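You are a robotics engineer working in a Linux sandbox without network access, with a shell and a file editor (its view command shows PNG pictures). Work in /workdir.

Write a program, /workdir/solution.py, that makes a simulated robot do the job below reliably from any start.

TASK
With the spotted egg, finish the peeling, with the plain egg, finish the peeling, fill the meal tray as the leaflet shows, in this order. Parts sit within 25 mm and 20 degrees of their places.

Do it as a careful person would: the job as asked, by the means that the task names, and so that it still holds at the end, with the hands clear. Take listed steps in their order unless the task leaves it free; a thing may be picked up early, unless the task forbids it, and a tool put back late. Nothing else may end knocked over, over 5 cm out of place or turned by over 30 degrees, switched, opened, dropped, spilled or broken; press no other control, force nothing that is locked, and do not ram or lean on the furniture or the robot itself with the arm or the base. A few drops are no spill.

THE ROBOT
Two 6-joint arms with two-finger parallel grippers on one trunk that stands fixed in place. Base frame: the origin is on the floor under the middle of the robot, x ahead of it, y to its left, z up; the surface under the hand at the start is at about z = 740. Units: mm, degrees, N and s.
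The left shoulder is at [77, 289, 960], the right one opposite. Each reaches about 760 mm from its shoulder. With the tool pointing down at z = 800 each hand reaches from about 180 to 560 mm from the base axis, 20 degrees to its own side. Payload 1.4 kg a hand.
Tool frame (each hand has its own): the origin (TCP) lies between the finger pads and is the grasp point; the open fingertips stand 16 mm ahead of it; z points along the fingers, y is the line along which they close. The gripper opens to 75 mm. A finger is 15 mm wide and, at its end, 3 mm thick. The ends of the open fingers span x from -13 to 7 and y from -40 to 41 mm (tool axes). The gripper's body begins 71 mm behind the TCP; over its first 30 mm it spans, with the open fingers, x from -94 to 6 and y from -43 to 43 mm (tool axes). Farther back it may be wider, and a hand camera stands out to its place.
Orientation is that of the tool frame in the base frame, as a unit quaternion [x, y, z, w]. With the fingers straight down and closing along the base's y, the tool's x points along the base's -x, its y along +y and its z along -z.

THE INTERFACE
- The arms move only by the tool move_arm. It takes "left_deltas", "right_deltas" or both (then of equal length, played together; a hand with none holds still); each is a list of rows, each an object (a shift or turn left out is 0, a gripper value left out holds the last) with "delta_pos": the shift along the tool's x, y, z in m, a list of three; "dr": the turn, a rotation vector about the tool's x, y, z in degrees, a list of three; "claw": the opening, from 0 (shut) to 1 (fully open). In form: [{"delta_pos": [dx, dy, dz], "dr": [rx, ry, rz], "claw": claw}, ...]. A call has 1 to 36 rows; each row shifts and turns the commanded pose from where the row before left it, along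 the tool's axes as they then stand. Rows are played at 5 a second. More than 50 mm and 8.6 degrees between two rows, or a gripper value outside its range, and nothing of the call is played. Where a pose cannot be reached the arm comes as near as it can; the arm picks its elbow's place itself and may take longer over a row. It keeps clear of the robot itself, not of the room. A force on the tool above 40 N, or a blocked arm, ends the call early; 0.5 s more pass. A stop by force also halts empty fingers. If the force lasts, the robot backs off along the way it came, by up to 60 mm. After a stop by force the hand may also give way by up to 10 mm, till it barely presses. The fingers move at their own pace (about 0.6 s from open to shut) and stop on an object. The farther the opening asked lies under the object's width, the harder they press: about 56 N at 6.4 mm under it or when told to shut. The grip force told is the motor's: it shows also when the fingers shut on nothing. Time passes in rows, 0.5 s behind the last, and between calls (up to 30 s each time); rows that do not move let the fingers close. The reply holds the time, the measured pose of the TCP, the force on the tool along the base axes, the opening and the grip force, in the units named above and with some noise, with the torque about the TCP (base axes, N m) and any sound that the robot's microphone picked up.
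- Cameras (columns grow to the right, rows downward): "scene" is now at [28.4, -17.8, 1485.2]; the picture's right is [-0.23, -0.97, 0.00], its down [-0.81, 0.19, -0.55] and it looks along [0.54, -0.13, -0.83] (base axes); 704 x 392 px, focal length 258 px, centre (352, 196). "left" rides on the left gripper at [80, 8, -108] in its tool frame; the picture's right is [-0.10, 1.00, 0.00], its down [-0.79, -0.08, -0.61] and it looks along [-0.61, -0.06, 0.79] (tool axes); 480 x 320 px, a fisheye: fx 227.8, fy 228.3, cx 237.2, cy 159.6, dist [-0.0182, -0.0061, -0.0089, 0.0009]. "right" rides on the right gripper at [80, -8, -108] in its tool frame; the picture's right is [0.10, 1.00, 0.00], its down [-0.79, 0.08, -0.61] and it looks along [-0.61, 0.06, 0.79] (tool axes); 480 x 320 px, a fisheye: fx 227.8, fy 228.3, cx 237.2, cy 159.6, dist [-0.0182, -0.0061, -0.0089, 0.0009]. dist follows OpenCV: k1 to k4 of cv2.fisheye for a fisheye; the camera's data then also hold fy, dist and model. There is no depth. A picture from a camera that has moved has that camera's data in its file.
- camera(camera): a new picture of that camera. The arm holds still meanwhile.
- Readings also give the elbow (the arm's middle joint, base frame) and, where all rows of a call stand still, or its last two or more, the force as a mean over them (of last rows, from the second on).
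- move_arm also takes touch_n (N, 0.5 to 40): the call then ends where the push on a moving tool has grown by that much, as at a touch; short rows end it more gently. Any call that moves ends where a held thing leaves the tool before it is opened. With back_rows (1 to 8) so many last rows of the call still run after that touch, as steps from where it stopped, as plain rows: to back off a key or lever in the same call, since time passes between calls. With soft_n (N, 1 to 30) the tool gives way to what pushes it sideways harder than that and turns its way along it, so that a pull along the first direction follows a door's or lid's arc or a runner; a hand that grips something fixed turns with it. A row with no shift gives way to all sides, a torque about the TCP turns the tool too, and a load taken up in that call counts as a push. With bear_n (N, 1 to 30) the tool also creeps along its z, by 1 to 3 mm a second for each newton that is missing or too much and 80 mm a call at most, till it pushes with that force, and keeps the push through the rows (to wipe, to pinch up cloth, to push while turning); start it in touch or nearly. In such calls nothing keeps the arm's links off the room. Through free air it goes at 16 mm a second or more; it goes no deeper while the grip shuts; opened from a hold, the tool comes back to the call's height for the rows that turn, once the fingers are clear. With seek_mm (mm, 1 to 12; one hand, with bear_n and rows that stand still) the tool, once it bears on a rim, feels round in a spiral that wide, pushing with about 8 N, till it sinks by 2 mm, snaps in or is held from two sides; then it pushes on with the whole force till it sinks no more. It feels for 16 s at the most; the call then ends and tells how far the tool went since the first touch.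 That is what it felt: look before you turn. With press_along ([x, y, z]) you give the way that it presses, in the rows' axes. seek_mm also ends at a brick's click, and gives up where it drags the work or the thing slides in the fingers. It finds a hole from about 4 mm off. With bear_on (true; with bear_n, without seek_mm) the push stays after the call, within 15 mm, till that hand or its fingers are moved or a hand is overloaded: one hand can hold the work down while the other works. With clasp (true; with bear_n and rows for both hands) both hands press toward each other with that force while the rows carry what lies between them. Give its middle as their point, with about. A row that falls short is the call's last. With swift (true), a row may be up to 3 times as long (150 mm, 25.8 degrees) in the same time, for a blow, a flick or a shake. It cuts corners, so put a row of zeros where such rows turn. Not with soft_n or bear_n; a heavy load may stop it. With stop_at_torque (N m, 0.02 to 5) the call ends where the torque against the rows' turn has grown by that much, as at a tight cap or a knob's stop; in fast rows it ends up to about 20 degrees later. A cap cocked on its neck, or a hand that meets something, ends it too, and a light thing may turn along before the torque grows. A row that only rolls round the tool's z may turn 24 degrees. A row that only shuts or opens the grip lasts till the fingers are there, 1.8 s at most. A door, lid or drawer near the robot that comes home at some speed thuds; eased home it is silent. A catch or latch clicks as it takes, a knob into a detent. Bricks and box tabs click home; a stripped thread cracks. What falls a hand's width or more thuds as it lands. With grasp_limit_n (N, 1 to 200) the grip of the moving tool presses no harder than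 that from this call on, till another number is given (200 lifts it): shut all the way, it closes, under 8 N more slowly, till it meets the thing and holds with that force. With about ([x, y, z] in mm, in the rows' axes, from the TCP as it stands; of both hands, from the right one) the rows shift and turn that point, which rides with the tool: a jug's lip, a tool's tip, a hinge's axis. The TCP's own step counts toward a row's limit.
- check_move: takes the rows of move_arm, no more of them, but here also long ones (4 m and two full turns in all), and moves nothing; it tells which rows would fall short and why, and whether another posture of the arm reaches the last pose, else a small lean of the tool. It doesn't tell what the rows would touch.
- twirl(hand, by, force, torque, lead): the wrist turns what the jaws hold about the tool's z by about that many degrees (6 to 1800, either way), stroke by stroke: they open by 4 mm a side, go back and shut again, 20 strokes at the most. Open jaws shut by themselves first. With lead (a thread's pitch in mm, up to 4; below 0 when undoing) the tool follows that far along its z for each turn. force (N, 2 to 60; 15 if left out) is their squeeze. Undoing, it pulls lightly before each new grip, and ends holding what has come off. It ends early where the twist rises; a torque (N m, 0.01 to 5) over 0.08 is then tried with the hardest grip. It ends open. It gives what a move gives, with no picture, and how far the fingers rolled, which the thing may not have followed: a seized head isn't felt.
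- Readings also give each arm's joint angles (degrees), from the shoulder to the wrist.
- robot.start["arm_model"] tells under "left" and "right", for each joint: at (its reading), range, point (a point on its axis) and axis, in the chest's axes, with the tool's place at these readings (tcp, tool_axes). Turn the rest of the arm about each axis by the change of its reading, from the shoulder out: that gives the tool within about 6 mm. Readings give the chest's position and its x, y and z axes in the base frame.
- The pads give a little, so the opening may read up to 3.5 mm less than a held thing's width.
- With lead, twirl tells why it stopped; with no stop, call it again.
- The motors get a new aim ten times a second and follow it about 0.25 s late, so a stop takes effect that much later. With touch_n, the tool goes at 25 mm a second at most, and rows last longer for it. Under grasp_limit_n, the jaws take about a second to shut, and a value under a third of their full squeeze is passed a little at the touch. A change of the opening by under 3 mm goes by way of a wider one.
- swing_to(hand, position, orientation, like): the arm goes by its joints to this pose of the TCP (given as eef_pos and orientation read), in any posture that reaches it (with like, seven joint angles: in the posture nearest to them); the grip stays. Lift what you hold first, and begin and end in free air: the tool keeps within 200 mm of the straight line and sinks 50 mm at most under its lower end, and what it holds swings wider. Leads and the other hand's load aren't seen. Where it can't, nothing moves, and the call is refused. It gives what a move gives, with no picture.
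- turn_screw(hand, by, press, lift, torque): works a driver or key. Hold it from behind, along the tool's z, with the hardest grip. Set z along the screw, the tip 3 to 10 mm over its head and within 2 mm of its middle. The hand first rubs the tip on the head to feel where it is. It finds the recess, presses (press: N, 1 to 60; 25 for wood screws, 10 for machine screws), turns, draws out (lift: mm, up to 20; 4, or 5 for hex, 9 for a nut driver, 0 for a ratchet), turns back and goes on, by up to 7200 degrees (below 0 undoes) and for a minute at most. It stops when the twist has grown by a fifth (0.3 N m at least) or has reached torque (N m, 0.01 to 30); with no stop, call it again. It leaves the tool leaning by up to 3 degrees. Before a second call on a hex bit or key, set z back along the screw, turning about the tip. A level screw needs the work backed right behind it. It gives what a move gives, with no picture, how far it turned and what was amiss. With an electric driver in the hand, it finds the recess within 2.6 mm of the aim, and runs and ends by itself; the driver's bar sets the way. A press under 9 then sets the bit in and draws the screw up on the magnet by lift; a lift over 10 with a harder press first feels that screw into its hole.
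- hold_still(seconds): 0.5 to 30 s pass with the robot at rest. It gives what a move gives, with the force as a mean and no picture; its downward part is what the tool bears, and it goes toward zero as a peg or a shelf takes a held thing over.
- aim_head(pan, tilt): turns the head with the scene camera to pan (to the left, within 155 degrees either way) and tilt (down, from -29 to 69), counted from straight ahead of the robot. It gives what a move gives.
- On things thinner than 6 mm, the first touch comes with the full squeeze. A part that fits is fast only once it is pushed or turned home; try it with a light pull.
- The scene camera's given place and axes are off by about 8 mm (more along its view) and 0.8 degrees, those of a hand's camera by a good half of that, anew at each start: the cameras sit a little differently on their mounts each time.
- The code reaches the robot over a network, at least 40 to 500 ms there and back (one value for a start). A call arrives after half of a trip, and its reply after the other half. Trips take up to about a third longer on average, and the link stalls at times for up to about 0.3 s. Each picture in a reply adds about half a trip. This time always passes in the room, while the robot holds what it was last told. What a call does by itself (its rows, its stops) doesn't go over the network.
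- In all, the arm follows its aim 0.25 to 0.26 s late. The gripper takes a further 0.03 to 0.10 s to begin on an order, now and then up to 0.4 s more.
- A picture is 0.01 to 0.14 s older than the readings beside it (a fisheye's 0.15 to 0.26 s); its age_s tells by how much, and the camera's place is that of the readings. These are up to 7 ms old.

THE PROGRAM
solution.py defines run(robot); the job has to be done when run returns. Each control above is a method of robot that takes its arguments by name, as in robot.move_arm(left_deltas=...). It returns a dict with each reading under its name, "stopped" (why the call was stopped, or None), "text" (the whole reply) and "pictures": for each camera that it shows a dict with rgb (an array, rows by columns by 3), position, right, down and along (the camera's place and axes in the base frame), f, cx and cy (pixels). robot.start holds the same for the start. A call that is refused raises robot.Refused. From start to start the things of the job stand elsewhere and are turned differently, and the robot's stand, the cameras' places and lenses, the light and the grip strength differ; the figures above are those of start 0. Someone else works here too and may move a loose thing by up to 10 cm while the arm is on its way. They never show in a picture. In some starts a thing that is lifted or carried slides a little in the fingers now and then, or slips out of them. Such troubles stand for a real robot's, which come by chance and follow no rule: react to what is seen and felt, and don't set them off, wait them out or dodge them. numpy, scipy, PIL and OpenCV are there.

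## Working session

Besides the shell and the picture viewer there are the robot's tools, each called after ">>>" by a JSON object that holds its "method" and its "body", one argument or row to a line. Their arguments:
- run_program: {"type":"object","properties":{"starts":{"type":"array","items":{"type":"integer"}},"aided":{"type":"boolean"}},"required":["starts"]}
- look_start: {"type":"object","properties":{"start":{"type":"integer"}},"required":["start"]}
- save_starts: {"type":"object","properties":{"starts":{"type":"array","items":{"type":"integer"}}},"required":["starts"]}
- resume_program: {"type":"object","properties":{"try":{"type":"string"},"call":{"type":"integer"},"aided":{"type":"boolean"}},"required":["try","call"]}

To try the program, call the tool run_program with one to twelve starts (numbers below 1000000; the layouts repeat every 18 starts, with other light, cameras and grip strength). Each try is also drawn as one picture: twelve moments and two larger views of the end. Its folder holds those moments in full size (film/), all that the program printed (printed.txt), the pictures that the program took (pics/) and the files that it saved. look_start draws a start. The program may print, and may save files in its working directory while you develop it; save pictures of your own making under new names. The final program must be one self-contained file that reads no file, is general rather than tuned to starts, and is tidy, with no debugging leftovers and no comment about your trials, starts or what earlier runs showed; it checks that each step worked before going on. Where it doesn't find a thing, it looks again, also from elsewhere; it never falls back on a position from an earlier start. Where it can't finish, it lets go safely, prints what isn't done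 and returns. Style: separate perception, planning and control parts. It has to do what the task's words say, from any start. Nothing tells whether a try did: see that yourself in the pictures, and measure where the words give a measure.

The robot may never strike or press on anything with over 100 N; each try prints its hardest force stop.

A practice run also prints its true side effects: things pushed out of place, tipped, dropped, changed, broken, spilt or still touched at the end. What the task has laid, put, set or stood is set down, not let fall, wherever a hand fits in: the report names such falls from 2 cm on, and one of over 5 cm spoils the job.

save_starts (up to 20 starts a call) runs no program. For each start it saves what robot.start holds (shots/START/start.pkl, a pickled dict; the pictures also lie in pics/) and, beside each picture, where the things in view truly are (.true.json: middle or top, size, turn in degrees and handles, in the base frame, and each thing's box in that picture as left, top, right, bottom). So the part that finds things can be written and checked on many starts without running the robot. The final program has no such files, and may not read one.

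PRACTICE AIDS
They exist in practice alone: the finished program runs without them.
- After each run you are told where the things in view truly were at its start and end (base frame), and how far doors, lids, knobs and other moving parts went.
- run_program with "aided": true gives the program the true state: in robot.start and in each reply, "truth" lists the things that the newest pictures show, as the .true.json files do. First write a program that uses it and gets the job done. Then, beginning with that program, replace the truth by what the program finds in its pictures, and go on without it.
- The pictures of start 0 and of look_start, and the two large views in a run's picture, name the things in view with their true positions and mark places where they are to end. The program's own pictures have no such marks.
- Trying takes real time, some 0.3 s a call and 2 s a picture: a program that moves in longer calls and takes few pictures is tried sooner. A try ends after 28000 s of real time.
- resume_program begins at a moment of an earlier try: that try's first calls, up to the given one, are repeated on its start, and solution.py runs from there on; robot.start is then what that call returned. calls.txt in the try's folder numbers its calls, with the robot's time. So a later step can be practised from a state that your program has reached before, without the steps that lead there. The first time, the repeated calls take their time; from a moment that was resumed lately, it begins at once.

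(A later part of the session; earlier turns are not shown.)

```bash
cd /workdir && cat src/c_planning.py
```

```text
# ======================================================================
# Planning
# ======================================================================

HOVER = 55.0            # how far the hand waits and looks above a grasp or a place
RELEASE_GAP = 2.0       # room that each finger needs to let go
SLACK = 2.5             # how much less room will do for a move that is under way
PINCHED = 100.0         # a move that costs this much is too tight to begin, though one that is under way goes on
PLATFORM_EDGE, PLATFORM_TOP = 180.0, 900.0


# ---------------------------------------------------------------- clearance

def hand_model():
    """Points on the hand (tool frame): x, y, z, how it moves with the half opening, room it needs."""
    sections = ((16, (-6, 0, 6), 3, 0), (10, (-9, 7), 4.5, 0), (4, (-13, -3, 7), 6, 0), (-3, (-18, 7), 8, 0),
                (-11, (-24, -8, 7), 10, 1), (-30, (-48, -20, 7), 17, 2), (-52, (-92, -64, -36, -14, 7), 27, 4))
    fingers = [(x, side * y, z, side, room) for z, xs, thickness, room in sections
               for x in xs for y in (0, thickness) for side in (1, -1)]
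    body = [(x, y, z, 0, 5) for x in (-94, -60, -27, 6) for y in (-43, 0, 43) for z in (-60, -100)]
    camera_and_wrist = [(90, 0, -121, 0, 28), (45, 0, -110, 0, 22), (-44, 0, -166, 0, 60)]
    return np.array(fingers + body + camera_and_wrist, float)


HAND = hand_model()
FINGERTIPS = HAND[HAND[:, 2] >= 10]


def hand_points(model, tools, openings):
    return transform(tools, model[:, :3] + np.multiply.outer(np.divide(openings, 2), model[:, 3])[..., None] * Y)


def distance_to_things(things, points):
    """Distance to the nearest of the things. A food makes way for a light push, so reaching into one counts for less."""
    distance = np.full(points.shape[:-1], 99.0)
    for thing in things:
        radius = np.hypot(*thing.kind.half[:2])
        near = (abs(points - at(thing.pose)) < np.array([radius, radius, thing.kind.half[2]]) + 75).all(-1)
        gap = thing.distance(points[near])
        distance[near] = np.minimum(distance[near], gap if thing.kind in HOLLOWS else gap - gap.clip(-6, 0) * 5 / 6)
    return distance


def distance_to_room(table, points, top=True):
    """Distance to the robot's platform, the leaflet and the table top."""
    distance = np.maximum(points[..., 0] - PLATFORM_EDGE, points[..., 2] - PLATFORM_TOP)
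    if top:
        distance = np.minimum(distance, points[..., 2] - TABLE_Z)
    if table.leaflet is not None:
        local = transform(inverse(table.leaflet @ turn(Y, LEAFLET_LEAN)), points)
        outside = np.maximum(np.maximum(-local[..., 0], abs(local[..., 1]) - LEAFLET_WIDTH / 2), local[..., 2] - LEAFLET_LENGTH)
        distance = np.minimum(distance, outside - 8)
    return distance


def others(table, thing):
    return [other for other in table.things if other is not thing]


def hand_clearance(table, things, tools, openings, model=HAND):
    points = hand_points(model, tools, openings)
    return (np.minimum(distance_to_things(things, points), distance_to_room(table, points)) - model[:, 4]).min(-1)


def ring_round(kind, height):
    """Points round a food (its own frame) at a height above its underside."""
    inset = kind.edge - np.sqrt(kind.edge ** 2 - max(kind.edge - height, 0) ** 2)
    ring = rounded_rectangle(*(2 * (kind.half[:2] - inset)), kind.corner - inset, height - kind.half[2])
    return along_loop(ring, 11.0)[0]


def side_room(table, thing, poses):
    """Room beside a food that lies at each of these poses."""
    ring = np.vstack([ring_round(thing.kind, height) for height in (8, thing.kind.half[2] + 2)])
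    points = transform(levelled(poses), ring)
    things = others(table, thing)
    room = distance_to_things([other for other in things if other.kind not in HOLLOWS], points)
    for vessel in (other for other in things if other.kind in HOLLOWS):
        room = np.minimum(room, vessel.distance(points, floor=False))
    return room.min(-1)


def lifted(tools, height=HOVER):
    return shift(height * Z) @ tools


def raised(tools, height=HOVER):
    """The poses higher up in the plane of the fingers, in which the open hand comes and goes."""
    closing = tools[..., :3, 1]
    up = Z - closing * closing[..., 2:]
    return shift(height * up / up[..., 2:].clip(0.3)) @ tools


def shortfall(value, plenty, least, slack=0.0):
    """A cost that is 0 from `plenty` on and grows to 1 at `least`. Below that it is pinched for a `slack`, then endless."""
    cost = ramp(value, plenty, least) ** 2 + (value < least) * PINCHED * (1 + least - value)
    return np.where(value < least - slack, np.inf, cost)


def nearness(tools, pose):
    """1 for tool poses that lie over or under a pose and are turned like it, falling to 0 for others."""
    return ramp(norm((at(tools) - at(pose))[..., :2]), 80, 10) * ramp(angle_between(tools, pose), 40, 0)


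def habit_cost(arm, tools):
    """Cost for leaving the pose that the arm has, and for going back to one where it met a setback."""
    return 1.5 * (1 - nearness(tools, arm.pose)) + sum(2.5 * nearness(tools, pose) for pose in arm.shunned)


def posture_cost(arm, tools):
    """Cost of working at these poses: for slanting, and for coming near the end of the arm's reach."""
    lean, tilt = np.degrees(np.arcsin(tools[..., 2, :2].clip(-1, 1))).T * [[-1], [1]]
    margin = arm.reach_margin(tools, lifted, raised)
    return ((lean - 5) / 35) ** 2 + (tilt / 25) ** 2 + 3 * shortfall(margin, 18, 2, 1.5) + habit_cost(arm, tools)


def crowding_cost(table, thing, tools, widths, gaps, least):
    """Cost for the want of room when the hand comes down to these poses with its fingers
    `gaps` away from a thing, and closes on it."""
    around = others(table, thing)
    room = np.minimum(hand_clearance(table, around, tools, widths + 2 * gaps),
                      hand_clearance(table, around, tools, widths + gaps / 2, FINGERTIPS))
    free = room >= least - SLACK
    for height in (12, 30):
        room[free] = np.minimum(room[free], hand_clearance(table, around, raised(tools[free], height), (widths + 2 * gaps)[free]))
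    return 4 * shortfall(room, 7, least, SLACK)


# ---------------------------------------------------------------- grasps

@dataclass
class Grasps:
    """Ways of gripping one thing; each field has one entry for each way."""
    tool: np.ndarray
    width: np.ndarray
    gap: np.ndarray
    cost: np.ndarray

    def __getitem__(self, which):
        return Grasps(*(field[which] for field in vars(self).values()))

    def __add__(self, other):
        return Grasps(*map(np.concatenate, zip(vars(self).values(), vars(other).values())))


def width_along(kind, directions):
    """What the fingers must span to close on a food along these directions (its own frame)."""
    if kind in (EGG, TANGERINE):
        return norm(directions * kind.size)
    dx, dy, dz = abs(directions).T
    if kind is TUB:
        return kind.size[1] + 10 * dz
    square = np.hypot(dy, dz)
    return (kind.size[1] + 13 * dx) / square + (kind is TEMPEH) * kind.size[2] * dz


def either_way(*values):
    return sorted({0, *values, *np.negative(values)})


def tools_at(thing, closing, lean, tilt, overlap, offset=0.0, height=0.0):
    """Tool poses whose fingertips reach `overlap` past a point of a thing, and the widths that they span.
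    The point lies `offset` along the thing and `height` above its middle."""
    frame = levelled(thing.pose)
    tools = (frame @ shift(np.outer(offset, X) + np.outer(height, Z)) @ tool_attitude(closing, lean, tilt)
             @ shift(np.outer(overlap - FINGERTIP, Z) + np.outer(np.clip(overlap / 5, 0, 3), X)))
    return tools, width_along(thing.kind, (inverse(frame) @ tools)[:, :3, 1])


def with_gaps(tools, widths, costs):
    """Grasps with a generous and with a tight gap between the open fingers and the thing."""
    gaps = np.minimum(9, (FULL_OPENING - 2 - widths) / 2)
    grasps = Grasps(tools, widths, gaps, costs) + Grasps(tools, widths, np.minimum(gaps, 4.5), costs + 1)
    return grasps[grasps.gap > 4]


def grasps_for(thing, far=False):
    """Candidate grasps for carrying a food. Those for a `far` one reach farther, and will do for a short way."""
    kind = thing.kind
    closings = np.arange(0, 360, 15) if kind.period in (0, 360) else [90, 270]
    leans = np.r_[np.arange(-31, 48, 6), 50, 53] if not far else np.r_[np.arange(-31, 42, 6), np.arange(44, 54, 1.5)]
    tilts = either_way(*{TEMPEH: (), TUB: (10, 20) if far else ()}.get(kind, (10, 20, 28)))
    heights = kind.half[2] - np.array([6.5, 4]) if kind in (TEMPEH, TUB) else [0]
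    offsets = either_way(*{ROLL: (12, 24, 34, 42), TEMPEH: (10, 20)}.get(kind, ()))
    offsets = [offset for offset in offsets if far or abs(offset) < 0.21 * kind.size[0]]
    closing, lean, tilt, overlap, offset, height = combinations(closings, leans, tilts, [10, 6], offsets, heights)
    tools, widths = tools_at(thing, closing, lean, tilt, overlap, offset, height)
    lengthwise = abs(dot(tools[:, :3, 1], thing.pose[:3, 0])) * (kind.period > 0)
    grasps = with_gaps(tools, widths, 40 * lengthwise ** 2 * (1 - lengthwise ** 2) + (offset / 22) ** 2
                       + ((10 - overlap) / 6) ** 2 + (height - heights[0]) / 3)
    return grasps + scoops_for(thing) if far and kind is ROLL else grasps


def scoops_for(roll):
    """Grasps of a far roll with the hand on its side, and the lower finger just above the floor."""
    closing, lean, tilt, offset = combinations(np.add.outer([90, 270], either_way(10)).ravel(), np.arange(-37, 44, 5),
                                               np.outer([-1, 1], [37, 42, 47, 52, 56]).ravel(), either_way(12, 24, 34))
    tools, widths = tools_at(roll, closing, lean, tilt, np.ones(len(lean)), offset, np.zeros(len(lean)))
    gaps = np.full(len(lean), 5.0)
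    lowest = hand_points(FINGERTIPS, tools, widths + 2 * gaps)[..., 2].min(-1)
    tools = shift(np.outer(at(roll.pose)[2] - ROLL.half[2] + 1.5 - lowest, Z)) @ tools
    return Grasps(tools, widths, gaps, (offset / 18) ** 2 + (wrap(closing, 90) / 8) ** 2)


def is_scoop(tool):
    return abs(tool[2, 1]) > 0.55


def gripped(thing, tool):
    """The pose of a thing in the tool's frame, once the closing fingers have squared and centred it."""
    skew = wrap(yaw_of(tool @ turn(Z, 90)) - 90 - yaw_of(thing.pose), 180) * (thing.kind.period == 180)
    hold = inverse(nudged(tool, np.r_[0, 0, 0, -skew * Z])) @ thing.pose
    return shift(-at(hold) * Y) @ hold


def is_close(A, B, looks):
    """Whether what a hand sees from one pose still holds at another; after some looks, less will do."""
    return norm(at(A) - at(B)) < 18 + 6 * looks and angle_between(A, B) < 14 + 3 * looks


def feasible_grasps(table, arm, thing, grasps, batch=250):
    """Those grasps that the arm can take, with their whole cost, in batches from the cheapest on."""
    fingertips = hand_points(np.array([[0, 4, FINGERTIP, 1], [0, -4, FINGERTIP, -1]]), grasps.tool, grasps.width)
    costs = grasps.cost + posture_cost(arm, grasps.tool) + litter_at(table, fingertips, 16).sum(-1) / 50
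    grasps = replace(grasps, cost=costs)[np.argsort(costs)[:np.isfinite(costs).sum()]]
    for first in range(0, len(grasps.cost), batch):
        some = grasps[first:first + batch]
        least = some.cost[0]
        some.cost = some.cost + crowding_cost(table, thing, some.tool, some.width, some.gap, 1.0)
        clear = hand_clearance(table, [thing], some.tool, some.width + 2 * some.gap) > 0
        yield least, some[np.isfinite(some.cost) & clear]


# ---------------------------------------------------------------- places

@dataclass
class Places:
    """Poses in which a thing may be laid down, and what each costs."""
    pose: np.ndarray
    cost: np.ndarray
    play: float = RELEASE_GAP   # room that the hand needs there on each side


def with_slants(kind, poses, costs, fine=False):
    """Places at these level poses, with the slants at which a kind may be let go; if `fine`, with more of them."""
    rolls = {EGG: np.arange(-180, 180, 12), ROLL: either_way(8, 15), TANGERINE: either_way(12), TEMPEH: either_way(7)}
    pitches = {EGG: either_way(9), TANGERINE: either_way(12)}.get(kind, either_way(4, 8) if fine else [0])
    which, roll, pitch = combinations(np.flatnonzero(np.isfinite(costs)), rolls.get(kind, [0]), pitches)
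    per_roll, per_pitch = {EGG: (0, 1 / 9), TANGERINE: (1 / 12, 1 / 9), ROLL: (1 / 12, 1 / 4)}.get(kind, (1 / 6, 1 / 4))
    return Places(poses[which] @ turn(Y, pitch) @ turn(X, roll), costs[which] + (per_roll * roll) ** 2 + (per_pitch * pitch) ** 2)


def places_near(table, thing, target, hand, fine=False):
    """The target and those poses near it that will do as well; unless `fine`, only a few of them."""
    kind = thing.kind
    yaws = np.arange(0, 360, 15) if not kind.period else np.add.outer(np.arange(0, 360, kind.period), either_way(4, 8)).ravel()
    inward = np.outer([6, 12], unit((arm_base(hand) - at(target)) * [1, 1, 0]))
    moves = np.vstack([inward, transform(attitude(target), np.stack(combinations(*[either_way(2.5, 5, 8)] * 2, [0]), -1))])
    move, yaw = combinations(np.arange(len(moves)), yaws)
    poses = shift(moves[move]) @ target @ turn(Z, yaw)
    twins = [replace(food, pose=meal_place(table, food)) for food in others(table, thing) if food.kind is kind]
    left_for_twin = distance_to_things(twins, transform(poses, ring_round(kind, kind.half[2]))).min(-1)
    costs = ((norm(moves[move]) / 9) ** 2 + (wrap(yaw, kind.period or 15) / (4 if kind is EGG else 7)) ** 2
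             + 3 * shortfall(side_room(table, thing, poses), 4, -1, SLACK) + 4 * ramp(left_for_twin, 10, 0) ** 2)
    aside = costs.reshape(len(moves), -1)[len(inward):]
    aside[aside.argsort(0).argsort(0) >= (25 if fine else 1)] = np.inf
    return with_slants(kind, poses, costs, fine)


def meal_place(table, thing):
    """Where the leaflet puts a food."""
    x, y, yaw = next(row[2:] for row in MEAL if row[0] == thing.name)
    pose = table.tray.pose @ level([x, y, 0], yaw)
    return level(table.at_rest(thing.kind, at(pose)), yaw_of(pose))


def is_served(table, food, distance, angle):
    """Whether a food lies in its compartment, and within a distance and an angle of the leaflet's place."""
    if food.pose is None or table.tray.pose is None:
        return False
    place = meal_place(table, food)
    turned = wrap(yaw_of(food.pose) - yaw_of(place), 180) * (food.kind.period > 0)
    foot = transform(inverse(table.tray.pose) @ levelled(food.pose), ring_round(food.kind, 8))
    inside = hollow_distance(TRAY, foot, False).max() < (9 if food.kind is TUB else 5)
    return inside and norm(at(food.pose) - at(place)) < distance and abs(turned) < angle


def release_opening(table, thing, tool, width):
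    """How wide the fingers may open to let go without pushing what stands beside them."""
    openings = np.minimum(width + 2 * np.arange(RELEASE_GAP, 8), FULL_OPENING)
    room = hand_clearance(table, others(table, thing), np.stack([tool] * len(openings)), openings)
< truncated lines 293-355 >
...st[np.isfinite(cost)]
    cost = cost + cost_of(poses)
    keep = np.argsort(cost)[:min(most, np.isfinite(cost).sum())]
    return poses[keep], cost[keep]


def relay_places(table, arms, thing, target):
    """Free places at which one of the arms could grip a thing in the way that its target calls for."""
    grasps = grasps_for(thing)
    lowest = (hand_points(HAND, grasps.tool, grasps.width + 18)[..., 2] - HAND[:, 4]).min(-1)
    grasps = grasps[lowest > at(thing.pose)[2] - thing.kind.half[2] + 1.5]
    last = cheapest(arms, lambda arm, bound: best_place(
        table, arm, thing, grasps, places_near(table, thing, target, arm.hand), bound))
    if last is None:
        return None
    hold = inverse(levelled(thing.pose)) @ last.grasp.tool

    def cost_of(poses):
        cost = posture_cost(last.arm, poses @ hold) + norm(at(poses) - at(thing.pose)) / 150
        cost[norm((at(poses) - arm_base(last.arm.hand))[:, :2]) > 520] += 3
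        some = np.argsort(cost)[:1500]
        crowding = np.full(len(cost), np.inf)
        crowding[some] = crowding_cost(table, thing, poses[some] @ hold, np.full(len(some), last.grasp.width), 9.0, 1.0)
        return cost + crowding

    positions = ground_grid(np.array([470.0, -60, 0]), (190, 450), 35)
    return with_slants(thing.kind, *free_places(table, thing, positions, yaw_of(thing.pose) + np.arange(0, 360, 20), cost_of))


def spare_places(table, thing):
    """Free places within easy reach, not far from a held thing."""
    def cost_of(poses):
        return norm(at(poses) - at(thing.pose)) / 110 + 4 * ramp(strain(thing.kind, poses), 500, 650)

    yaws = yaw_of(thing.pose) + np.arange(-60, 61, 20)
    return with_slants(thing.kind, *free_places(table, thing, ground_grid(at(thing.pose), 308, 28), yaws, cost_of, 400), True)


# ---------------------------------------------------------------- far things

def strain(kind, poses):
    """How hard a thing is to reach: its distance from the handier arm, and more if a long one lies crosswise."""
    def for_hand(hand):
        across = np.sin(np.radians(yaw_of(poses) - azimuth(hand, at(poses)))) ** 2
        return norm((at(poses) - arm_base(hand))[..., :2]) + 120 * across * (kind.period == 180)

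    return np.minimum(*map(for_hand, SIDE))


def nearer_roll_first(table):
    """The rolls are alike, so let the first be the one that is easier to reach; it may lie in the other's way."""
    rolls = [food for food in table.things if food.kind is ROLL]
    for roll, pose in zip(rolls, sorted((roll.pose for roll in rolls), key=lambda pose: strain(ROLL, pose))):
        roll.pose = pose


def nearer_places(table, thing):
    """Free places not far off at which a far thing would be easier to grip."""
    def cost_of(poses):
        gain = strain(thing.kind, thing.pose) - strain(thing.kind, poses)
        return 10 * shortfall(gain, 170, 15) + norm(at(poses) - at(thing.pose)) / 120

    yaws = yaw_of(thing.pose) + np.arange(-80, 81, 20)
    return with_slants(thing.kind, *free_places(table, thing, ground_grid(at(thing.pose), 330, 26), yaws, cost_of, 700))


def pressing_poses(arm, thing):
    """Tool poses that lay the shut fingers flat on top of a thing, and their costs."""
    offset, heading, pitch, roll, past = combinations(
        either_way(*{ROLL: (20, 36), TEMPEH: (18,)}.get(thing.kind, ())), either_way(10, 20),
        np.arange(36, 70, 4), [-90, -75, 75, 90], [30, 24, 18, 12, 6])
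    points = transform(thing.pose, np.outer(offset, X)) + (thing.kind.half[2] + 25) * Z
    yaw = azimuth(arm.hand, points) + heading
    tools = (level(points, yaw) @ shift(np.outer(past, X)) @ tool_attitude(90, pitch) @ turn(Z, roll) @ shift(-FINGERTIP * Z))
    for _ in range(5):
        gaps = thing.distance(hand_points(HAND[HAND[:, 2] > -20], tools, np.zeros(len(tools)))).min(-1)
        tools = shift(-np.outer(gaps, Z)) @ tools
    costs = (3 * shortfall(arm.reach_margin(tools), 8, 1.5) + (heading / 20) ** 2 + (offset / 30) ** 2
             + ((30 - past) / 11) ** 2 + abs(abs(roll) - 90) / 40 + abs(pitch - 52) / 30 + 2 * habit_cost(arm, tools))
    best = np.argsort(costs)[:min(400, np.isfinite(costs).sum())]
    return tools[best], costs[best]


def plan_draw(table, arm, thing, bound=np.inf):
    """The move that presses the fingers on a far thing and draws it nearer, short of the others; or None."""
    def crowding(tools):
        return 4 * shortfall(hand_clearance(table, others(table, thing), lifted(tools, -3), np.zeros(len(tools))), 10, 1)

    tools, costs = pressing_poses(arm, thing)
    if not len(tools):
        return None
    costs, move = costs + crowding(tools), None
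    aside, length = combinations(either_way(20, 40, 60, 80), [15, 26, 38, 50])
    strokes = shift(-length[:, None] * turn(Z, azimuth(arm.hand, at(thing.pose)) + aside)[:, :3, 0])
    gains = strain(thing.kind, thing.pose) - strain(thing.kind, strokes @ thing.pose)
    least_room = min(2, side_room(table, thing, thing.pose[None])[0] - 0.2)
    worth = 8 * shortfall(gains, 50, 2) + 4 * shortfall(side_room(table, thing, strokes @ thing.pose), 25, least_room)
    for k in np.argsort(worth):
        if worth[k] + costs.min() >= bound:
            break
        total = worth[k] + costs + crowding(strokes[k] @ tools)
        if total.min() < bound:
            tool, bound = tools[total.argmin()], total.min()
            move = Move(arm, Grasps(tool, 0.0, 0.0, bound), strokes[k] @ tool, bound)
    return move


# ---------------------------------------------------------------- peeling

# A piece of shell comes off when something has slid some way over it: the pads do that on the
# flanks, and the floor of the dish on the underside and the blunt end.

RUB_FROM, RUB_TO = 3.0, 16.0    # how far the fingertips reach past the egg's middle before and after a rub
SCOUR_SWAY = 9.0                # how far an egg is drawn over the floor to each side


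def off_flanks(egg, tools):
    """Angle between the line along which the fingers close and the line through an egg's flanks."""
    return np.degrees(np.arccos(abs(tools[:, :3, 1] @ egg.pose[:3, 1]).clip(0, 1)))


def plan_rub(table, arm, egg, bound=np.inf):
    """The move whose grasp is the lower end of a stroke down an egg's flanks; or None."""
    closing, lean, tilt = combinations(np.add.outer([90, 270], either_way(8)).ravel(), np.arange(-22, 27, 4), either_way(5))
    tools, widths = tools_at(egg, closing, lean, tilt, np.full(len(lean), RUB_TO - 1))
    costs = (wrap(closing, 90) / 6) ** 2 + (lean / 14) ** 2 + (tilt / 5) ** 2 + shortfall(-off_flanks(egg, tools), -15, -34)
    best = min((some[some.cost.argmin()] for _, some in feasible_grasps(table, arm, egg, with_gaps(tools, widths, costs))
                if len(some.cost)), key=lambda grasp: grasp.cost, default=None)
    return Move(arm, best, best.tool, best.cost) if best is not None and best.cost < bound else None


def side_grasps(egg):
    """Grasps across an egg with the camera over its blunt end; best with the pads on its flanks,
    where they can't catch another piece."""
    closing, lean, tilt, overlap = combinations([90], np.arange(-34, 54, 6), either_way(6, 12, 18, 26), [9, 6])
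    tools, widths = tools_at(egg, closing, lean, tilt, overlap)
    return with_gaps(tools, widths, np.minimum(off_flanks(egg, tools) / 11, 3) ** 2 + (overlap < 9))


def places_in_dish(table, arm, egg, cost_of):
    """The cheapest free level poses for an egg in the dish, and their costs.
    `cost_of` gets the poses and how far each lies beyond the middle of the dish."""
    outward = unit((at(table.dish.pose) - arm_base(arm.hand)) * [1, 1, 0])
    grid = transform(table.dish.pose, ground_grid(np.zeros(3), DISH.half[:2] - 38, 11).reshape(-1, 3))
    yaws = yaw_of(egg.pose) + np.arange(-180, 180, 20)
    return free_places(table, egg, grid, yaws, lambda poses: (
        cost_of(poses, dot(at(poses) - at(table.dish.pose), outward)) + abs(wrap(yaw_of(poses) - yaw_of(egg.pose))) / 90), 150)


def resting_places(table, arm, egg):
    """Clean places on the near side of the dish where an egg lies with its flanks level and with room all round,
    and from which the hand can tip it onto its blunt end."""
    tipping = tool_attitude(90, -28) @ shift(-7 * Z)

    def cost_of(poses, beyond):
        beside = transform(poses, np.array([[42.0, 0, 0], [-42, 0, 0], [0, 36, 0], [0, -36, 0]]))
        room = distance_to_things(others(table, egg), beside + 5 * Z).min(-1)
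        return (litter_at(table, at(poses), 26) / 25 + litter_at(table, beside, 14).sum(-1) / 100
                + 4 * ramp(room, 12, -6) ** 2 + ((beyond + 22) / 22) ** 2 + np.minimum(posture_cost(arm, poses @ tipping), 12))

    poses, costs = places_in_dish(table, arm, egg, cost_of)
    which, roll, pitch = combinations(np.arange(len(costs)), np.arange(-180, 180, 10), either_way(8))
    return Places(poses[which] @ turn(Y, pitch) @ turn(X, roll), costs[which] + (pitch / 7) ** 2
                  + np.minimum((wrap(roll, 180) / 9) ** 2, 9 + abs(wrap(roll, 180)) / 10) + 5 * (abs(roll) > 90))


def scouring_places(table, arm, egg, piece):
    """Clean places on the far side of the dish where an egg would touch the floor with a piece of its shell."""
    def cost_of(poses, beyond):
        return litter_at(table, at(poses), 24) / 40 + 16 * ramp(beyond, 60, -20) ** 2 + norm(at(poses) - at(egg.pose)) / 60

    poses, costs = places_in_dish(table, arm, egg, cost_of)
    roll_now = np.degrees(np.arctan2(egg.pose[2, 1], egg.pose[2, 2]))
    rolls, pitches = (roll_now + np.array(either_way(12)), [-68, -73, -78]) if piece == CAP else (either_way(12, 24), either_way(11, 22))
    which, roll, pitch = combinations(np.arange(len(costs)), rolls, pitches)
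    poses = poses[which] @ turn(Y, pitch) @ turn(X, roll)
    poses[:, 2, 3] += norm(poses[:, 2, :3] * EGG.half) - EGG.half[2]
    off_floor = np.degrees(np.arccos(np.clip(poses[:, 2, :3] @ (X if piece == CAP else Z), -1, 1)))
    costs = costs[which] + 4 * shortfall(-off_floor, -12, -26 if piece == CAP else -31)
    return Places(poses[np.isfinite(costs)], costs[np.isfinite(costs)], SCOUR_SWAY)


# ---------------------------------------------------------------- paths

UPRIGHT = 999   # in place of a pull: the way leads through an upright pose near the arm's base


def parking(hand):
    """A tool pose beside the work, out of the way of the other arm and of the scene camera."""
    return shift([260, 470 * SIDE[hand], 980]) @ tool_attitude(90 + 35 * SIDE[hand])


def viewpoint(arm, thing, bound):
    """The move to a pose from which a hand's camera overlooks a thing; None if the arm has none."""
    heading, lean, distance = combinations(np.arange(-60, 61, 20), [5, 15, 25, 40], [250, 220, 290, 330])
    tools = tool_attitude(azimuth(arm.hand, at(thing.pose)) + 90 + heading, lean)
    tools = shift(at(thing.pose)) @ tools @ shift(-CAMERA_IN_TOOL - np.outer(distance, unit(np.array([-0.35, 0, 0.94]))))
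    costs = (3 * shortfall(arm.reach_margin(tools), 25, 5) + abs(lean - 15) / 20 + 4 * ramp(distance, 250, 330)
             + abs(heading) / 50 + 2 * habit_cost(arm, tools))
    return Move(arm, None, tools[costs.argmin()], costs.min()) if costs.min() < bound else None


def waypoint(hand, tool):
    """A tool pose as azimuth, radius, height, closing direction against the azimuth, tilt and lean."""
    closing, tilt, lean = Rotation.from_matrix((tool @ turn(Y, 180))[:3, :3]).as_euler('ZXY', degrees=True)
    swing, offset = azimuth(hand, at(tool)), at(tool) - arm_base(hand)
    return np.array([swing, norm(offset[:2]), at(tool)[2], wrap(closing - swing), tilt, -lean])


def pose_at(hand, waypoints):
    swing, radius, z, closing, tilt, lean = waypoints.T
    position = np.c_[radius * np.cos(np.radians(swing)), radius * np.sin(np.radians(swing)), z] + arm_base(hand) * [1, 1, 0]
    return shift(position) @ tool_attitude(swing + closing + 90, lean, tilt)


def lookouts(hand):
    """Tool poses from which a hand's camera sees wide stretches of the table."""
    return pose_at(hand, np.array([[swing * SIDE[hand], 380, 970, 0, 0, 0] for swing in (5, -35)], float))


def eased(length):
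    """Shares of a leg for its rows, starting and ending softly; `length` is in full-speed rows."""
    share = np.linspace(0, 1, 2 + int(1.5 * length))[1:]
    return share * share * (3 - 2 * share)


def straight(start, goal, pace):
    """Rows along a straight line, of at most `pace` mm each."""
    step = step_between(start, goal)
    return nudged(start, np.outer(eased(max(norm(step[:3]) / pace, norm(step[3:]) / min(7, pace / 3))), step))


def arc(hand, start, goal, pull, pace):
    """Rows that swing round the arm's base from one waypoint to another, drawn in by `pull` half way."""
    def poses(share):
        return pose_at(hand, start + np.outer(share, goal - start) - np.outer(np.sin(np.pi * share) * pull, np.eye(6)[1]))

    probe = poses(np.linspace(0, 1, 21))
    fastest = max(norm(np.diff(at(probe), axis=0)).max() / pace, angle_between(probe[:-1], probe[1:]).max() / min(7.5, pace / 5))
    return poses(eased(20 * fastest))


def plan_path(table, arm, goal, opening, load=None):
    """Rows from the arm's pose to a goal, over the things between, and no higher than need be.
    `load` is the thing in the hand."""
    things = others(table, load)
    pace, wanted = (45, 22) if load is None else (30, 13)

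    def clearance(tools):
        room = hand_clearance(table, things, tools, np.full(len(tools), opening))
        if load is not None:
            points = np.vstack([ring_round(load.kind, height) for height in (1, 8, load.kind.half[2])])
            points = transform(tools @ inverse(arm.pose) @ levelled(load.pose), points)
            room = np.minimum(room, np.minimum(distance_to_things(things, points), distance_to_room(table, points)).min(-1))
        return room

    first, last = waypoint(arm.hand, arm.pose), waypoint(arm.hand, goal)
    ends = np.stack([arm.pose, goal])
    end_room, spare = clearance(ends), min(0.0, arm.reach_margin(ends).min()) - 0.5
    options = []
    for rise, pull in sorted(zip(*combinations([0, 15, 35, 65, 110, 170], [0, 40, 100, 180, UPRIGHT])), key=lambda o: o[0] + o[1] / 4):
        a, b = (np.r_[end[:2], max(end[2], min(first[2], last[2]) + rise), end[3:]] for end in (first, last))
        upright = np.array([(a[0] + b[0]) / 2, 450, max(a[2], b[2]), 0, 0, 10])
        across = [(a, upright, 0), (upright, b, 0)] if pull == UPRIGHT else [(a, b, pull)]
        rows = np.vstack([arc(arm.hand, *leg, pace) for leg in ((first, a, 0), *across, (b, last, 0))
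                          if norm(leg[1] - leg[0]) > 0.01] or [goal[None]])
        needed = np.min(end_room[:, None] - 2 + 0.15 * norm(at(rows) - at(ends)[:, None]), 0).clip(max=wanted)
        lack = max(0, np.max(needed - clearance(rows))) + 3 * max(0, spare - arm.reach_margin(rows).min())
        if lack == 0:
            return rows
        options.append((lack, len(options), rows))
    return min(options)[2]
```

```bash
cd /workdir && sed -n 120,160p runs/029_start26/trace.txt | cut -c1-330; ls runs/029_start26 runs/029_start26/film
```

```text
328 t520 let go 43.6
330 t521 look#47 r[478, -3, 832](r512 c-54 l1 t10) bias [-4.4 -0.8  1.1] by [-0.2 -0.1 -0.1] tray(-2,2,0;-1) firs(0,4,-1;-2) plai(3,4,0;7)~-24 spot(3,5,0;-0)~-24 cpu1.7
330 t521 SERVED first roll [   1.9   -0.5 -179.8]
330 t521 plan cpu0.2 None
330 t521 plan cpu4.5 3.4 r[807, -311, 767](r747 c118 l5 t0) -> r[467, -40, 771](r482 c-52 l5 t0) gap9
330 t521 relay cpu5.5 600
330 t521 plan cpu0.1 None
330 t521 plan cpu0.0 None
333 t533 look#48 r[684, -306, 866](r624 c0 l38 t-1) bias [-2.4 -0.2  1.5] by [ 2.3 -0.9  0.2] plat(2,4,0;-2) seco(9,-3,-0;-2) cpu0.8
333 t533 plan cpu0.2 None
333 t533 plan cpu4.2 4.0 r[807, -297, 767](r746 c112 l5 t0) -> r[467, -40, 771](r482 c-52 l5 t0) gap9
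333 t533 relay cpu5.3 600
333 t533 plan cpu0.1 None
333 t533 plan cpu1.2 18.0 r[789, -286, 773](r729 c111 l-12 t-52) -> r[610, -259, 778](r551 c108 l-12 t-44) gap5
336 t548 look#49 r[725, -312, 833](r664 c113 l-11 t-52) bias [-3.2 -0.   1.3] by [1.9 0.  0. ] seco(3,-1,-0;-2) cpu0.4
341 t556 look#50 r[750, -298, 800](r690 c112 l-6 t-51) bias [-3.1 -0.   1.3] by [ 0.1  0.  -0. ] seco(3,4,-0;-3) cpu0.5
343 t560 down r[784, -281, 774](r724 c111 l-7 t-52) miss [ 0.3 -0.5  1.5 -0.1 -0.4 -0.1]
346 t564 grip 30 r[783, -280, 763](r723 c110 l-7 t-51) opening 0.0 force 1.5
346 t564 SETBACK the fingers did not close on the second roll
350 t571 let go 10.0
350 t571 plan cpu0.2 None
350 t571 plan cpu4.6 4.0 r[801, -290, 767](r740 c111 l5 t0) -> r[467, -40, 771](r482 c-52 l5 t0) gap9
350 t571 relay cpu5.5 600
350 t571 plan cpu0.1 None
350 t571 plan cpu1.6 17.4 r[784, -272, 772](r724 c-69 l38 t47) -> r[598, -299, 777](r538 c12 l38 t38) gap5
354 t590 look#51 r[729, -296, 836](r668 c-67 l38 t46) bias [1.2 0.  1.4] by [ 6.6  0.  -0. ] seco(27,-14,-0;-4) cpu0.6
354 t590 SETBACK no way to get at the second roll
357 t595 let go 85.2
357 t595 plan cpu0.2 None
357 t595 plan cpu4.9 4.0 r[857, -296, 767](r796 c109 l5 t0) -> r[467, -40, 771](r482 c-52 l5 t0) gap9
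357 t595 relay cpu5.8 600
357 t595 plan cpu0.1 None
357 t595 plan cpu0.4 None
357 t595 plan cpu0.5 None
357 t595 DRAWN second roll False [ 855.9 -294.2  757.5] 109.35481051972954
357 t595 SETBACK the second roll leaves no way to go on
360 t606 let go 85.2
360 t606 plan cpu0.0 None
363 t612 survey cpu0.5 seco(27,-14,-0;-4) leaflet [769.5   6.4  -6.7]
363 t612 plan cpu0.1 None
363 t612 plan cpu3.1 4.0 r[857, -296, 767](r796 c109 l5 t0) -> r[467, -40, 771](r482 c-52 l5 t0) gap9
runs/029_start26:
calls.txt
film
film.png
looks.pkl
pics
printed.txt
solution.py
trace.txt

runs/029_start26/film:
00_0s.png
01_34s.png
02_74s.png
03_113s.png
04_163s.png
05_233s.png
06_327s.png
07_462s.png
08_622s.png
09_702s.png
10_841s.png
11_954s.png
```

View /workdir/runs/029_start26/film.png

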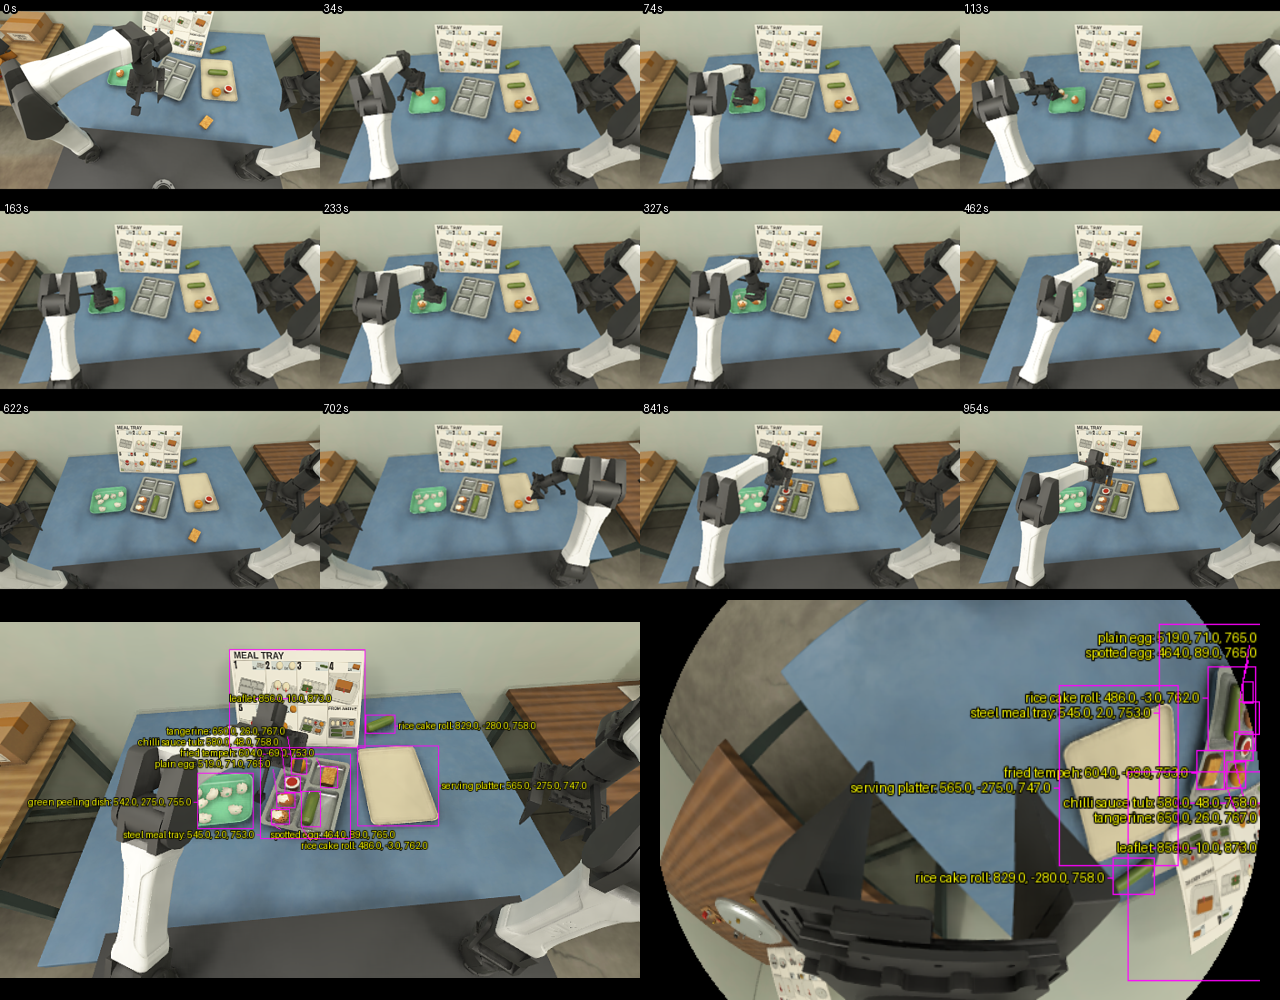

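```bash
cd /workdir && for r in $(ls -d runs/*_start8 runs/*_start26 2>/dev/null); do echo == $r; grep -E "down r\[7|grip 30|DRAWN|draw|SERVED second" $r/trace.txt 2>/dev/null| cut -c1-200 | head -14; done; echo; grep -hE "grip 30" runs/02[0-9]*/trace.txt | cut -c1-120 | sort -t'(' -k2 | tail -50
```

```text
== runs/021_start8
 14 t29 DRAWN True second roll [-47.3   2.7  -3.8] [([764.0, -292.0, 758.0], 115.0, 0), ([602.0, -275.0, 762.0], -90.0, 0)]
== runs/022_start8
== runs/023_start8
332 t545 DRAWN second roll True [ 770.6 -293.9  757.5] 112.62144713677908
343 t565 DRAWN second roll True [ 744.9 -290.3  757.5] 98.53036755959542
353 t583 DRAWN second roll True [ 731.5 -290.6  757.5] 87.82462915582592
365 t605 DRAWN second roll True [ 718.5 -286.8  757.5] 87.08320806450807
377 t626 DRAWN second roll True [ 711.4 -287.2  757.5] 86.13301536701069
389 t649 DRAWN second roll True [ 702.5 -288.8  757.5] 85.30484612121741
399 t669 DRAWN second roll True [ 691.  -287.5  757.5] 84.74782007860425
409 t687 DRAWN second roll True [ 679.8 -291.5  761.5] 84.32875889044502
426 t723 DRAWN second roll True [ 661.4 -288.8  757.5] 85.16107813857325
436 t742 DRAWN second roll True [ 649.3 -288.9  761.5] 84.97368234004661
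454 t774 DRAWN second roll True [ 634.4 -291.6  761.5] 86.68044499437633
471 t815 DRAWN second roll True [ 617.3 -294.2  761.5] 85.67631401497692
474 t820 SERVED second roll [ 149.7 -258.2  107.2]
689 t1382 SERVED second roll [ 134.1 -259.5  109.1]
== runs/024_start8
 97 t164 DRAWN second roll True [ 788.2 -300.5  757.5] 116.59928691347821
107 t186 DRAWN second roll True [ 777.8 -311.7  757.5] 117.82681562729475
118 t208 DRAWN second roll True [ 761.  -339.4  757.5] 119.69108896533139
129 t231 DRAWN second roll True [ 750.4 -344.2  757.5] 118.41974002467032
141 t255 DRAWN second roll True [ 732.4 -342.9  757.5] 101.00577579904295
150 t275 DRAWN second roll True [ 712.8 -337.6  761.5] 87.15881171026442
160 t297 DRAWN second roll True [ 699.9 -337.6  761.5] 85.4775072024511
170 t319 DRAWN second roll True [ 686.  -333.4  761.5] 85.52713000873894
179 t340 DRAWN second roll True [ 669.4 -319.3  761.5] 83.86274268159775
204 t394 DRAWN second roll True [ 656.6 -324.   757.5] 81.34988760690496
215 t417 DRAWN second roll True [ 636.3 -318.5  761.5] 80.63895051740157
233 t462 DRAWN second roll True [ 632.4 -341.9  757.5] 80.21405195466626
253 t517 DRAWN second roll True [ 623.5 -377.   757.5] 72.76607453980903
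278 t554 SERVED second roll [  5.   -1.7 179.6]
== runs/025_start8
 43 t84 down r[790, -278, 781](r729 c111 l-7 t-52) miss [ 2.5  0.8  8.7  0.1 -0.8  0. ]
 49 t90 grip 30 r[786, -278, 776](r726 c111 l-7 t-51) opening 35.1 force 30.3
 93 t154 SERVED second roll [  -0.4    2.3 -178.9]
== runs/027_start8
 45 t96 down r[793, -291, 779](r732 c111 l-7 t-52) miss [ 3.1 -1.3  6.1 -0.  -0.6 -0.3]
 51 t102 grip 30 r[790, -289, 774](r729 c111 l-7 t-51) opening 35.4 force 26.5
 89 t162 SERVED second roll [  -5.5    3.8 -179. ]
== runs/029_start26
343 t560 down r[784, -281, 774](r724 c111 l-7 t-52) miss [ 0.3 -0.5  1.5 -0.1 -0.4 -0.1]
346 t564 grip 30 r[783, -280, 763](r723 c110 l-7 t-51) opening 0.0 force 1.5
357 t595 DRAWN second roll False [ 855.9 -294.2  757.5] 109.35481051972954
363 t612 DRAWN second roll False [ 855.9 -294.2  757.5] 109.35481051972954
368 t622 DRAWN second roll False [ 855.9 -294.2  757.5] 109.35481051972954
368 t622 SERVED second roll [ 387.5 -252.9  129.8]

338 t676 grip 30 r[669, -277, 775](r609 c89 l13 t-37) opening 36.5 force 25.8
375 t760 grip 30 r[694, -244, 773](r636 c81 l3 t-37) opening 36.4 force 29.0
 81 t147 grip 30 l[601, -53, 760](r645 c-30 l44 t0) opening 43.3 force 27.4
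191 t408 grip 30 r[711, -287, 763](r651 c-10 l41 t0) opening 36.7 force 25.7
 68 t148 grip 30 r[548, 150, 773](r663 c-45 l29 t38) opening 36.0 force 26.8
172 t358 grip 30 r[726, -314, 764](r666 c-16 l41 t9) opening 36.0 force 27.9
445 t739 grip 30 r[685, -34, 775](r679 c-88 l12 t43) opening 35.8 force 26.7
 86 t140 grip 30 r[715, -73, 776](r693 c73 l23 t-44) opening 35.8 force 27.5
 81 t147 grip 30 r[731, -69, 771](r709 c59 l43 t-48) opening 35.8 force 25.5
 51 t92 grip 30 r[772, -388, 769](r717 c37 l43 t-42) opening 37.1 force 32.0
 51 t104 grip 30 r[782, -283, 773](r722 c-43 l43 t48) opening 35.7 force 26.5
346 t564 grip 30 r[783, -280, 763](r723 c110 l-7 t-51) opening 0.0 force 1.5
 52 t121 grip 30 r[787, -289, 774](r726 c-45 l43 t47) opening 35.4 force 26.4
 49 t90 grip 30 r[786, -278, 776](r726 c111 l-7 t-51) opening 35.1 force 30.3
 51 t102 grip 30 r[790, -289, 774](r729 c111 l-7 t-51) opening 35.4 force 26.5
```

```bash
cd /workdir && cat src/d_control.py; cat dev/looks.py | head -40
```

```text
# ======================================================================
# Control
# ======================================================================

OUTWARD_DRIFT = 0.35                                    # of the hand, for each mm that its command lies below it
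GAUGE_DOUBT = np.array([2.2, 0.8, 0.8])                 # of a measured height and tilt
JOINT_DOUBT = np.array([4.0, 0.5, 1.0, 1.5, 0.7, 2.0])  # of the arm's height and of the joints' readings


class Setback(Exception):
    """A step did not go as planned; the job looks again and retries."""
    tries_used = 1


class Lost(Setback):
    """A thing is not where it was thought to be."""
    reason = 'is not where it was expected'

    def __init__(self, thing):
        super().__init__(f'the {thing.name} {self.reason}')
        self.thing = thing


class Stuck(Lost):
    """No move can be planned with a thing where it is thought to be; another look seldom helps."""
    reason = 'leaves no way to go on'
    tries_used = 7


def require(*things):
    for thing in things:
        if thing.pose is None:
            raise Lost(thing)


class Arm:
    """One arm with its gripper and camera. Its poses are true ones: the readings with their errors added."""

    def __init__(self, robot, hand):
        self.robot, self.hand = robot, hand
        self.gaugings = []              # errors in height and tilt measured on vessels, each with its joint slopes
        self.joint_errors = np.zeros(6)
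        self.unexplained = np.zeros(3)  # what those leave of the error that was measured last
        self.mounts = []                # measured errors of the camera's place on the hand
        self.shunned = []               # poses at which the present step met a setback
        self.tint = TABLE_TINT
        self._take(robot.start)
        self.command = self.measured_at = self.reading
        self.trim = np.zeros(6)         # what the command must be ahead of the pose, for sag and friction

    def _take(self, reply):
        self.reading = shift(reply[self.hand + '_eef_pos'])
        self.reading[:3, :3] = Rotation.from_quat(reply[self.hand + '_orientation']).as_matrix()
        self.opening = reply[self.hand + '_opening']

    def bias(self, tools):
        """The step from tool poses as they are read to the true ones."""
        away = norm(at(tools) - at(self.measured_at)) + 5 * angle_between(tools, self.measured_at)
        error = joint_slopes(self.hand, tools) @ self.joint_errors + np.multiply.outer(ramp(away, 700, 80), self.unexplained)
        return error @ np.eye(6)[2:5]

    def correct(self, step, gauged):
        """Take note of a measured error of the tool's pose; one `gauged` on a vessel also tells of the joints."""
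        slopes, error = joint_slopes(self.hand, self.reading), step_between(self.reading, nudged(self.pose, step))[2:5]
        if gauged:
            self.gaugings.append(np.c_[slopes, error] / GAUGE_DOUBT[:, None])
            rows = np.vstack([*self.gaugings, np.c_[np.diag(1 / JOINT_DOUBT), np.zeros(6)]])
            self.joint_errors = np.linalg.lstsq(rows[:, :-1], rows[:, -1], rcond=None)[0]
        self.unexplained, self.measured_at = error - slopes @ self.joint_errors, self.reading

    @property
    def pose(self):
        return nudged(self.reading, self.bias(self.reading))

    @property
    def aim(self):
        """The pose that the arm was last told to take."""
        untrimmed = nudged(self.command, -self.trim)
        return nudged(untrimmed, self.bias(untrimmed))

    def as_read(self, tools):
        return nudged(tools, -self.bias(nudged(tools, -self.bias(tools))))

    def reach_margin(self, tools, *changes):
        """The least margin of tool poses, and of those that the changes make of them."""
        tools = nudged(tools, -self.bias(tools))
        return np.min([reach_margin(self.hand, poses) for poses in (tools, *(change(tools) for change in changes))], 0)

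    def _within_reach(self, commands):
        inward = unit((arm_base(self.hand) - at(commands)) * [1, 1, 0])
        for _ in range(25):
            commands = shift(inward * (joints(self.hand, commands)[1] < 0.3)[:, None]) @ commands
        return commands

    def _play(self, commands, opening=None, **options):
        """Send a row for each commanded pose."""
        rows, before = [], self.command
        for command in commands:
            step = step_between(np.eye(4), inverse(before) @ command)
            count = int(max(norm(step[:3]) / 49, norm(step[3:]) / 8.4)) + 1
            for pose in nudged(np.eye(4), np.outer(np.arange(count), step / count)):
                rows.append({'delta_pos': (pose[:3, :3].T @ step[:3] / count / 1000).tolist(), 'dr': (step[3:] / count).tolist()})
            before = command
        if opening is not None:
            rows[0]['claw'] = float(np.clip(opening / FULL_OPENING, 0, 1))
        for first in range(0, len(rows), 36):
            try:
                reply = self.robot.move_arm(**{self.hand + '_deltas': rows[first:first + 36]}, **options)
            except self.robot.Refused as refusal:
                raise Setback(f'a move of the {self.hand} arm was refused: {refusal}') from refusal
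            self._take(reply)
            if reply['stopped'] or 'out of reach' in reply['text']:
                self.command, self.trim = self.reading, np.zeros(6)
                raise Setback(f"the {self.hand} arm stopped: {reply['stopped'] or 'out of reach'}")
        self.command = commands[-1]

    def follow(self, path, opening=None):
        self._play(self._within_reach(nudged(self.as_read(path), self.trim)), opening)

    def take_up_slack(self):
        """Carry the present lag of the arm over to the moves that follow."""
        self.trim = step_between(self.reading, self.command)

    def go(self, goal, pace, opening=None):
        """Go straight to a pose."""
        self.follow(straight(self.aim, goal, pace), opening)

    def settle(self, goal, tolerance=1.3, axes=(1, 1, 1)):
        """Correct the command until the tool is at a pose, along the given base axes."""
        for _ in range(3):
            miss = step_between(self.pose, goal) * np.r_[axes, 1, 1, 1]
            if norm(miss[:3]) < tolerance:
                return
            self.trim = (self.trim + 0.9 * miss).clip([-14] * 3 + [-4] * 3, [14] * 3 + [4] * 3)
            self.go(goal, 8)

    def come_over(self, goal, height, above, opening=None):
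        """Come to rest exactly at above(goal, height), from somewhat higher up."""
        self.take_up_slack()
        now = at(self.pose)[2] - at(goal)[2]
        if norm(at(above(goal, now)) - at(self.pose)) > 3 or angle_between(self.pose, goal) > 3:
            self.go(above(goal, max(now, height)), 15, opening)
        self.go(above(goal, height), 15, opening)
        self.settle(above(goal, height), 2.0, (1, 1, 0))

    def come_down(self, goal):
        """Bring the open hand down on a pose from just above it."""
        self.take_up_slack()
        start = raised(goal, at(self.pose)[2] - at(goal)[2])
        if norm(at(start) - at(self.pose)) > 1.5:
            self.go(start, 8)
            self.settle(start, 1.5, (1, 1, 0))
        self.go(goal, 9)

    def set_fingers(self, opening, rows=3):
        self._play([self.command] * rows, opening)

    def grip(self, force):
        self._play([self.command] * 2, 0, grasp_limit_n=force)
        self.wait_for_fingers()

    def wait_for_fingers(self):
        for _ in range(5):
            before = self.opening
            self._play([self.command] * 2)
            if abs(self.opening - before) < 0.6:
                return

    def _pressing(self, pose, depth):
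        """The aim with which the tool presses straight down at a pose. The soft joints
        give way outward under a load, so that aim lies inward as well as below."""
        inward = unit((arm_base(self.hand) - at(pose)) * [1, 1, 0])
        return shift(depth * (OUTWARD_DRIFT * inward - Z)) @ pose

    def stroke_down(self, length, enough):
        """Push the hand down step by step, for a length or until `enough()`; returns how far it went."""
        start, gone, depth = self.pose, 0.0, 5.0
        while gone < length and depth < 36 and not enough():
            depth += 4
            self.go(self._pressing(lifted(start, -gone), depth), 6)
            gone, depth = at(start)[2] - at(self.pose)[2], depth + gone - (at(start)[2] - at(self.pose)[2])
        self.go(self.pose, 12)
        return gone

    def scour(self, pose, depth, sway):
        """Press what is held on the floor at a pose, and draw it to and fro along the closing line."""
        self.take_up_slack()
        pressed, across = self._pressing(pose, depth), sway * unit(pose[:3, 1] * [1, 1, 0])
        for side in (0, 1, -1, 1, -1, 0):
            self.go(shift(side * across) @ pressed, 12)
        self.go(pose, 12)

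    def draw(self, start, end, depth):
        """Press the fingers on something at one pose, draw them to another and lift them."""
        self.take_up_slack()
        self.go(lifted(start, 12), 12)
        self.settle(lifted(start, 12), 2.0)
        self.take_up_slack()
        self.go(self._pressing(start, depth), 8)
        self.go(self._pressing(end, depth), 7)
        self.go(lifted(self.pose), 15)

    def look(self):
        """A view of the hand's camera once it is steady, with the hand itself marked as hidden."""
        for _ in range(4):
            before = self.reading
            self._play([self.command])
            if norm(step_between(before, self.reading) * [1, 1, 1, 3, 3, 3]) < 2.5:
                break
        picture = self.robot.camera(camera=self.hand)['pictures'][self.hand]
        view = View(picture, camera_pose(picture), self.tint)
        self.tint = view.tint
        mount = inverse(self.reading) @ view.pose
        if len(self.mounts) < 5 and self.opening > FULL_OPENING - 1.5:
            error = mount_error(view, self.reading)
            if error is not None:
                self.mounts.append(step_between(mount, inverse(self.reading) @ nudged(view.pose, error)))
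        view.pose = self.pose @ nudged(mount, np.median(self.mounts or [np.zeros(6)], 0))
        hide_hand(view, self.pose, self.opening)
        return view
exec(open('/workdir/dev/off.py').read())
def load_looks(run): 
    import io
    return pickle.load(open(f'/workdir/runs/{run}/looks.pkl','rb'))
def view_of(L,after=True):
    bgr=cv2.imdecode(L['jpg'],1); pic=dict(L['picture'],rgb=bgr[...,::-1].copy())
    tool1=nudged(L['reading'],L['bias']); tool0=nudged(L['reading'],L['bias0'])
    tool=tool1 if after else tool0
    v=View(pic,camera_pose(pic),L['tint']); v.pose=tool@inverse(tool1)@L['cam']; hide_hand(v,tool,L['opening'])
    return v,tool,bgr
def table_from(L,key='before'):
    tb=Table(); tb.leaflet=L['leaflet']
    for t in [tb.dish,tb.tray,tb.platter]+tb.foods: t.pose=L[key].get(t.name)
    return tb
def named(tb,n): return next(t for t in [tb.dish,tb.tray,tb.platter]+tb.foods if t.name==n)
def overlay(L,crop=None,k=1,label='',tb=None,shown=None,v=None):
    v0,tool,bgr=view_of(L); v=v or v0; tb=tb or table_from(L,'after'); shown=L['shown'] if shown is None else shown
    im=cv2.resize(bgr,None,fx=k,fy=k,interpolation=cv2.INTER_CUBIC)
    for t in tb.things:
        if gap_to(t,at(tool))<200:
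            col=(0,255,255) if t.name in shown else (255,255,0) if t.name==L['held'] else (0,0,255)
            draw(im,v,t.kind,t.pose,col,k)
            if t.kind is EGG:
                P,N=on_egg(np.array([0,0,0,0.]),np.array([10,45,80,110.])); P=transform(t.pose,P); N=transform(attitude(t.pose),N)
                for q,n,p in zip(v.project(P),N,P):
                    if dot(n,at(v.pose)-p)>0: cv2.circle(im,tuple(np.round((q+.5)*k-.5).astype(int)),2,(255,0,0),-1)
    if crop is not None:
        c=v.project(at(named(tb,crop[0]).pose)); h=crop[1]
        im=cv2.copyMakeBorder(im,*[int(400*k)]*4,0); x,y=((c.clip(-100,600)+400)*k).astype(int); h=int(h*k); im=im[y-h:y+h,x-h:x+h].copy()
    cv2.putText(im,label,(3,14),0,.5,(255,255,255),1); return im
if __name__=='__main__' and len(sys.argv)>3 and sys.argv[0].endswith('looks.py'):
    Ls=load_looks(sys.argv[1]); cols=int(sys.argv[2]); k=float(sys.argv[3]); crop=None if sys.argv[4]=='-' else (sys.argv[4].split(':')[0],int(sys.argv[4].split(':')[1]))
    sheet([overlay(Ls[int(i)],crop,k,i) for i in sys.argv[5:]],cols)
```

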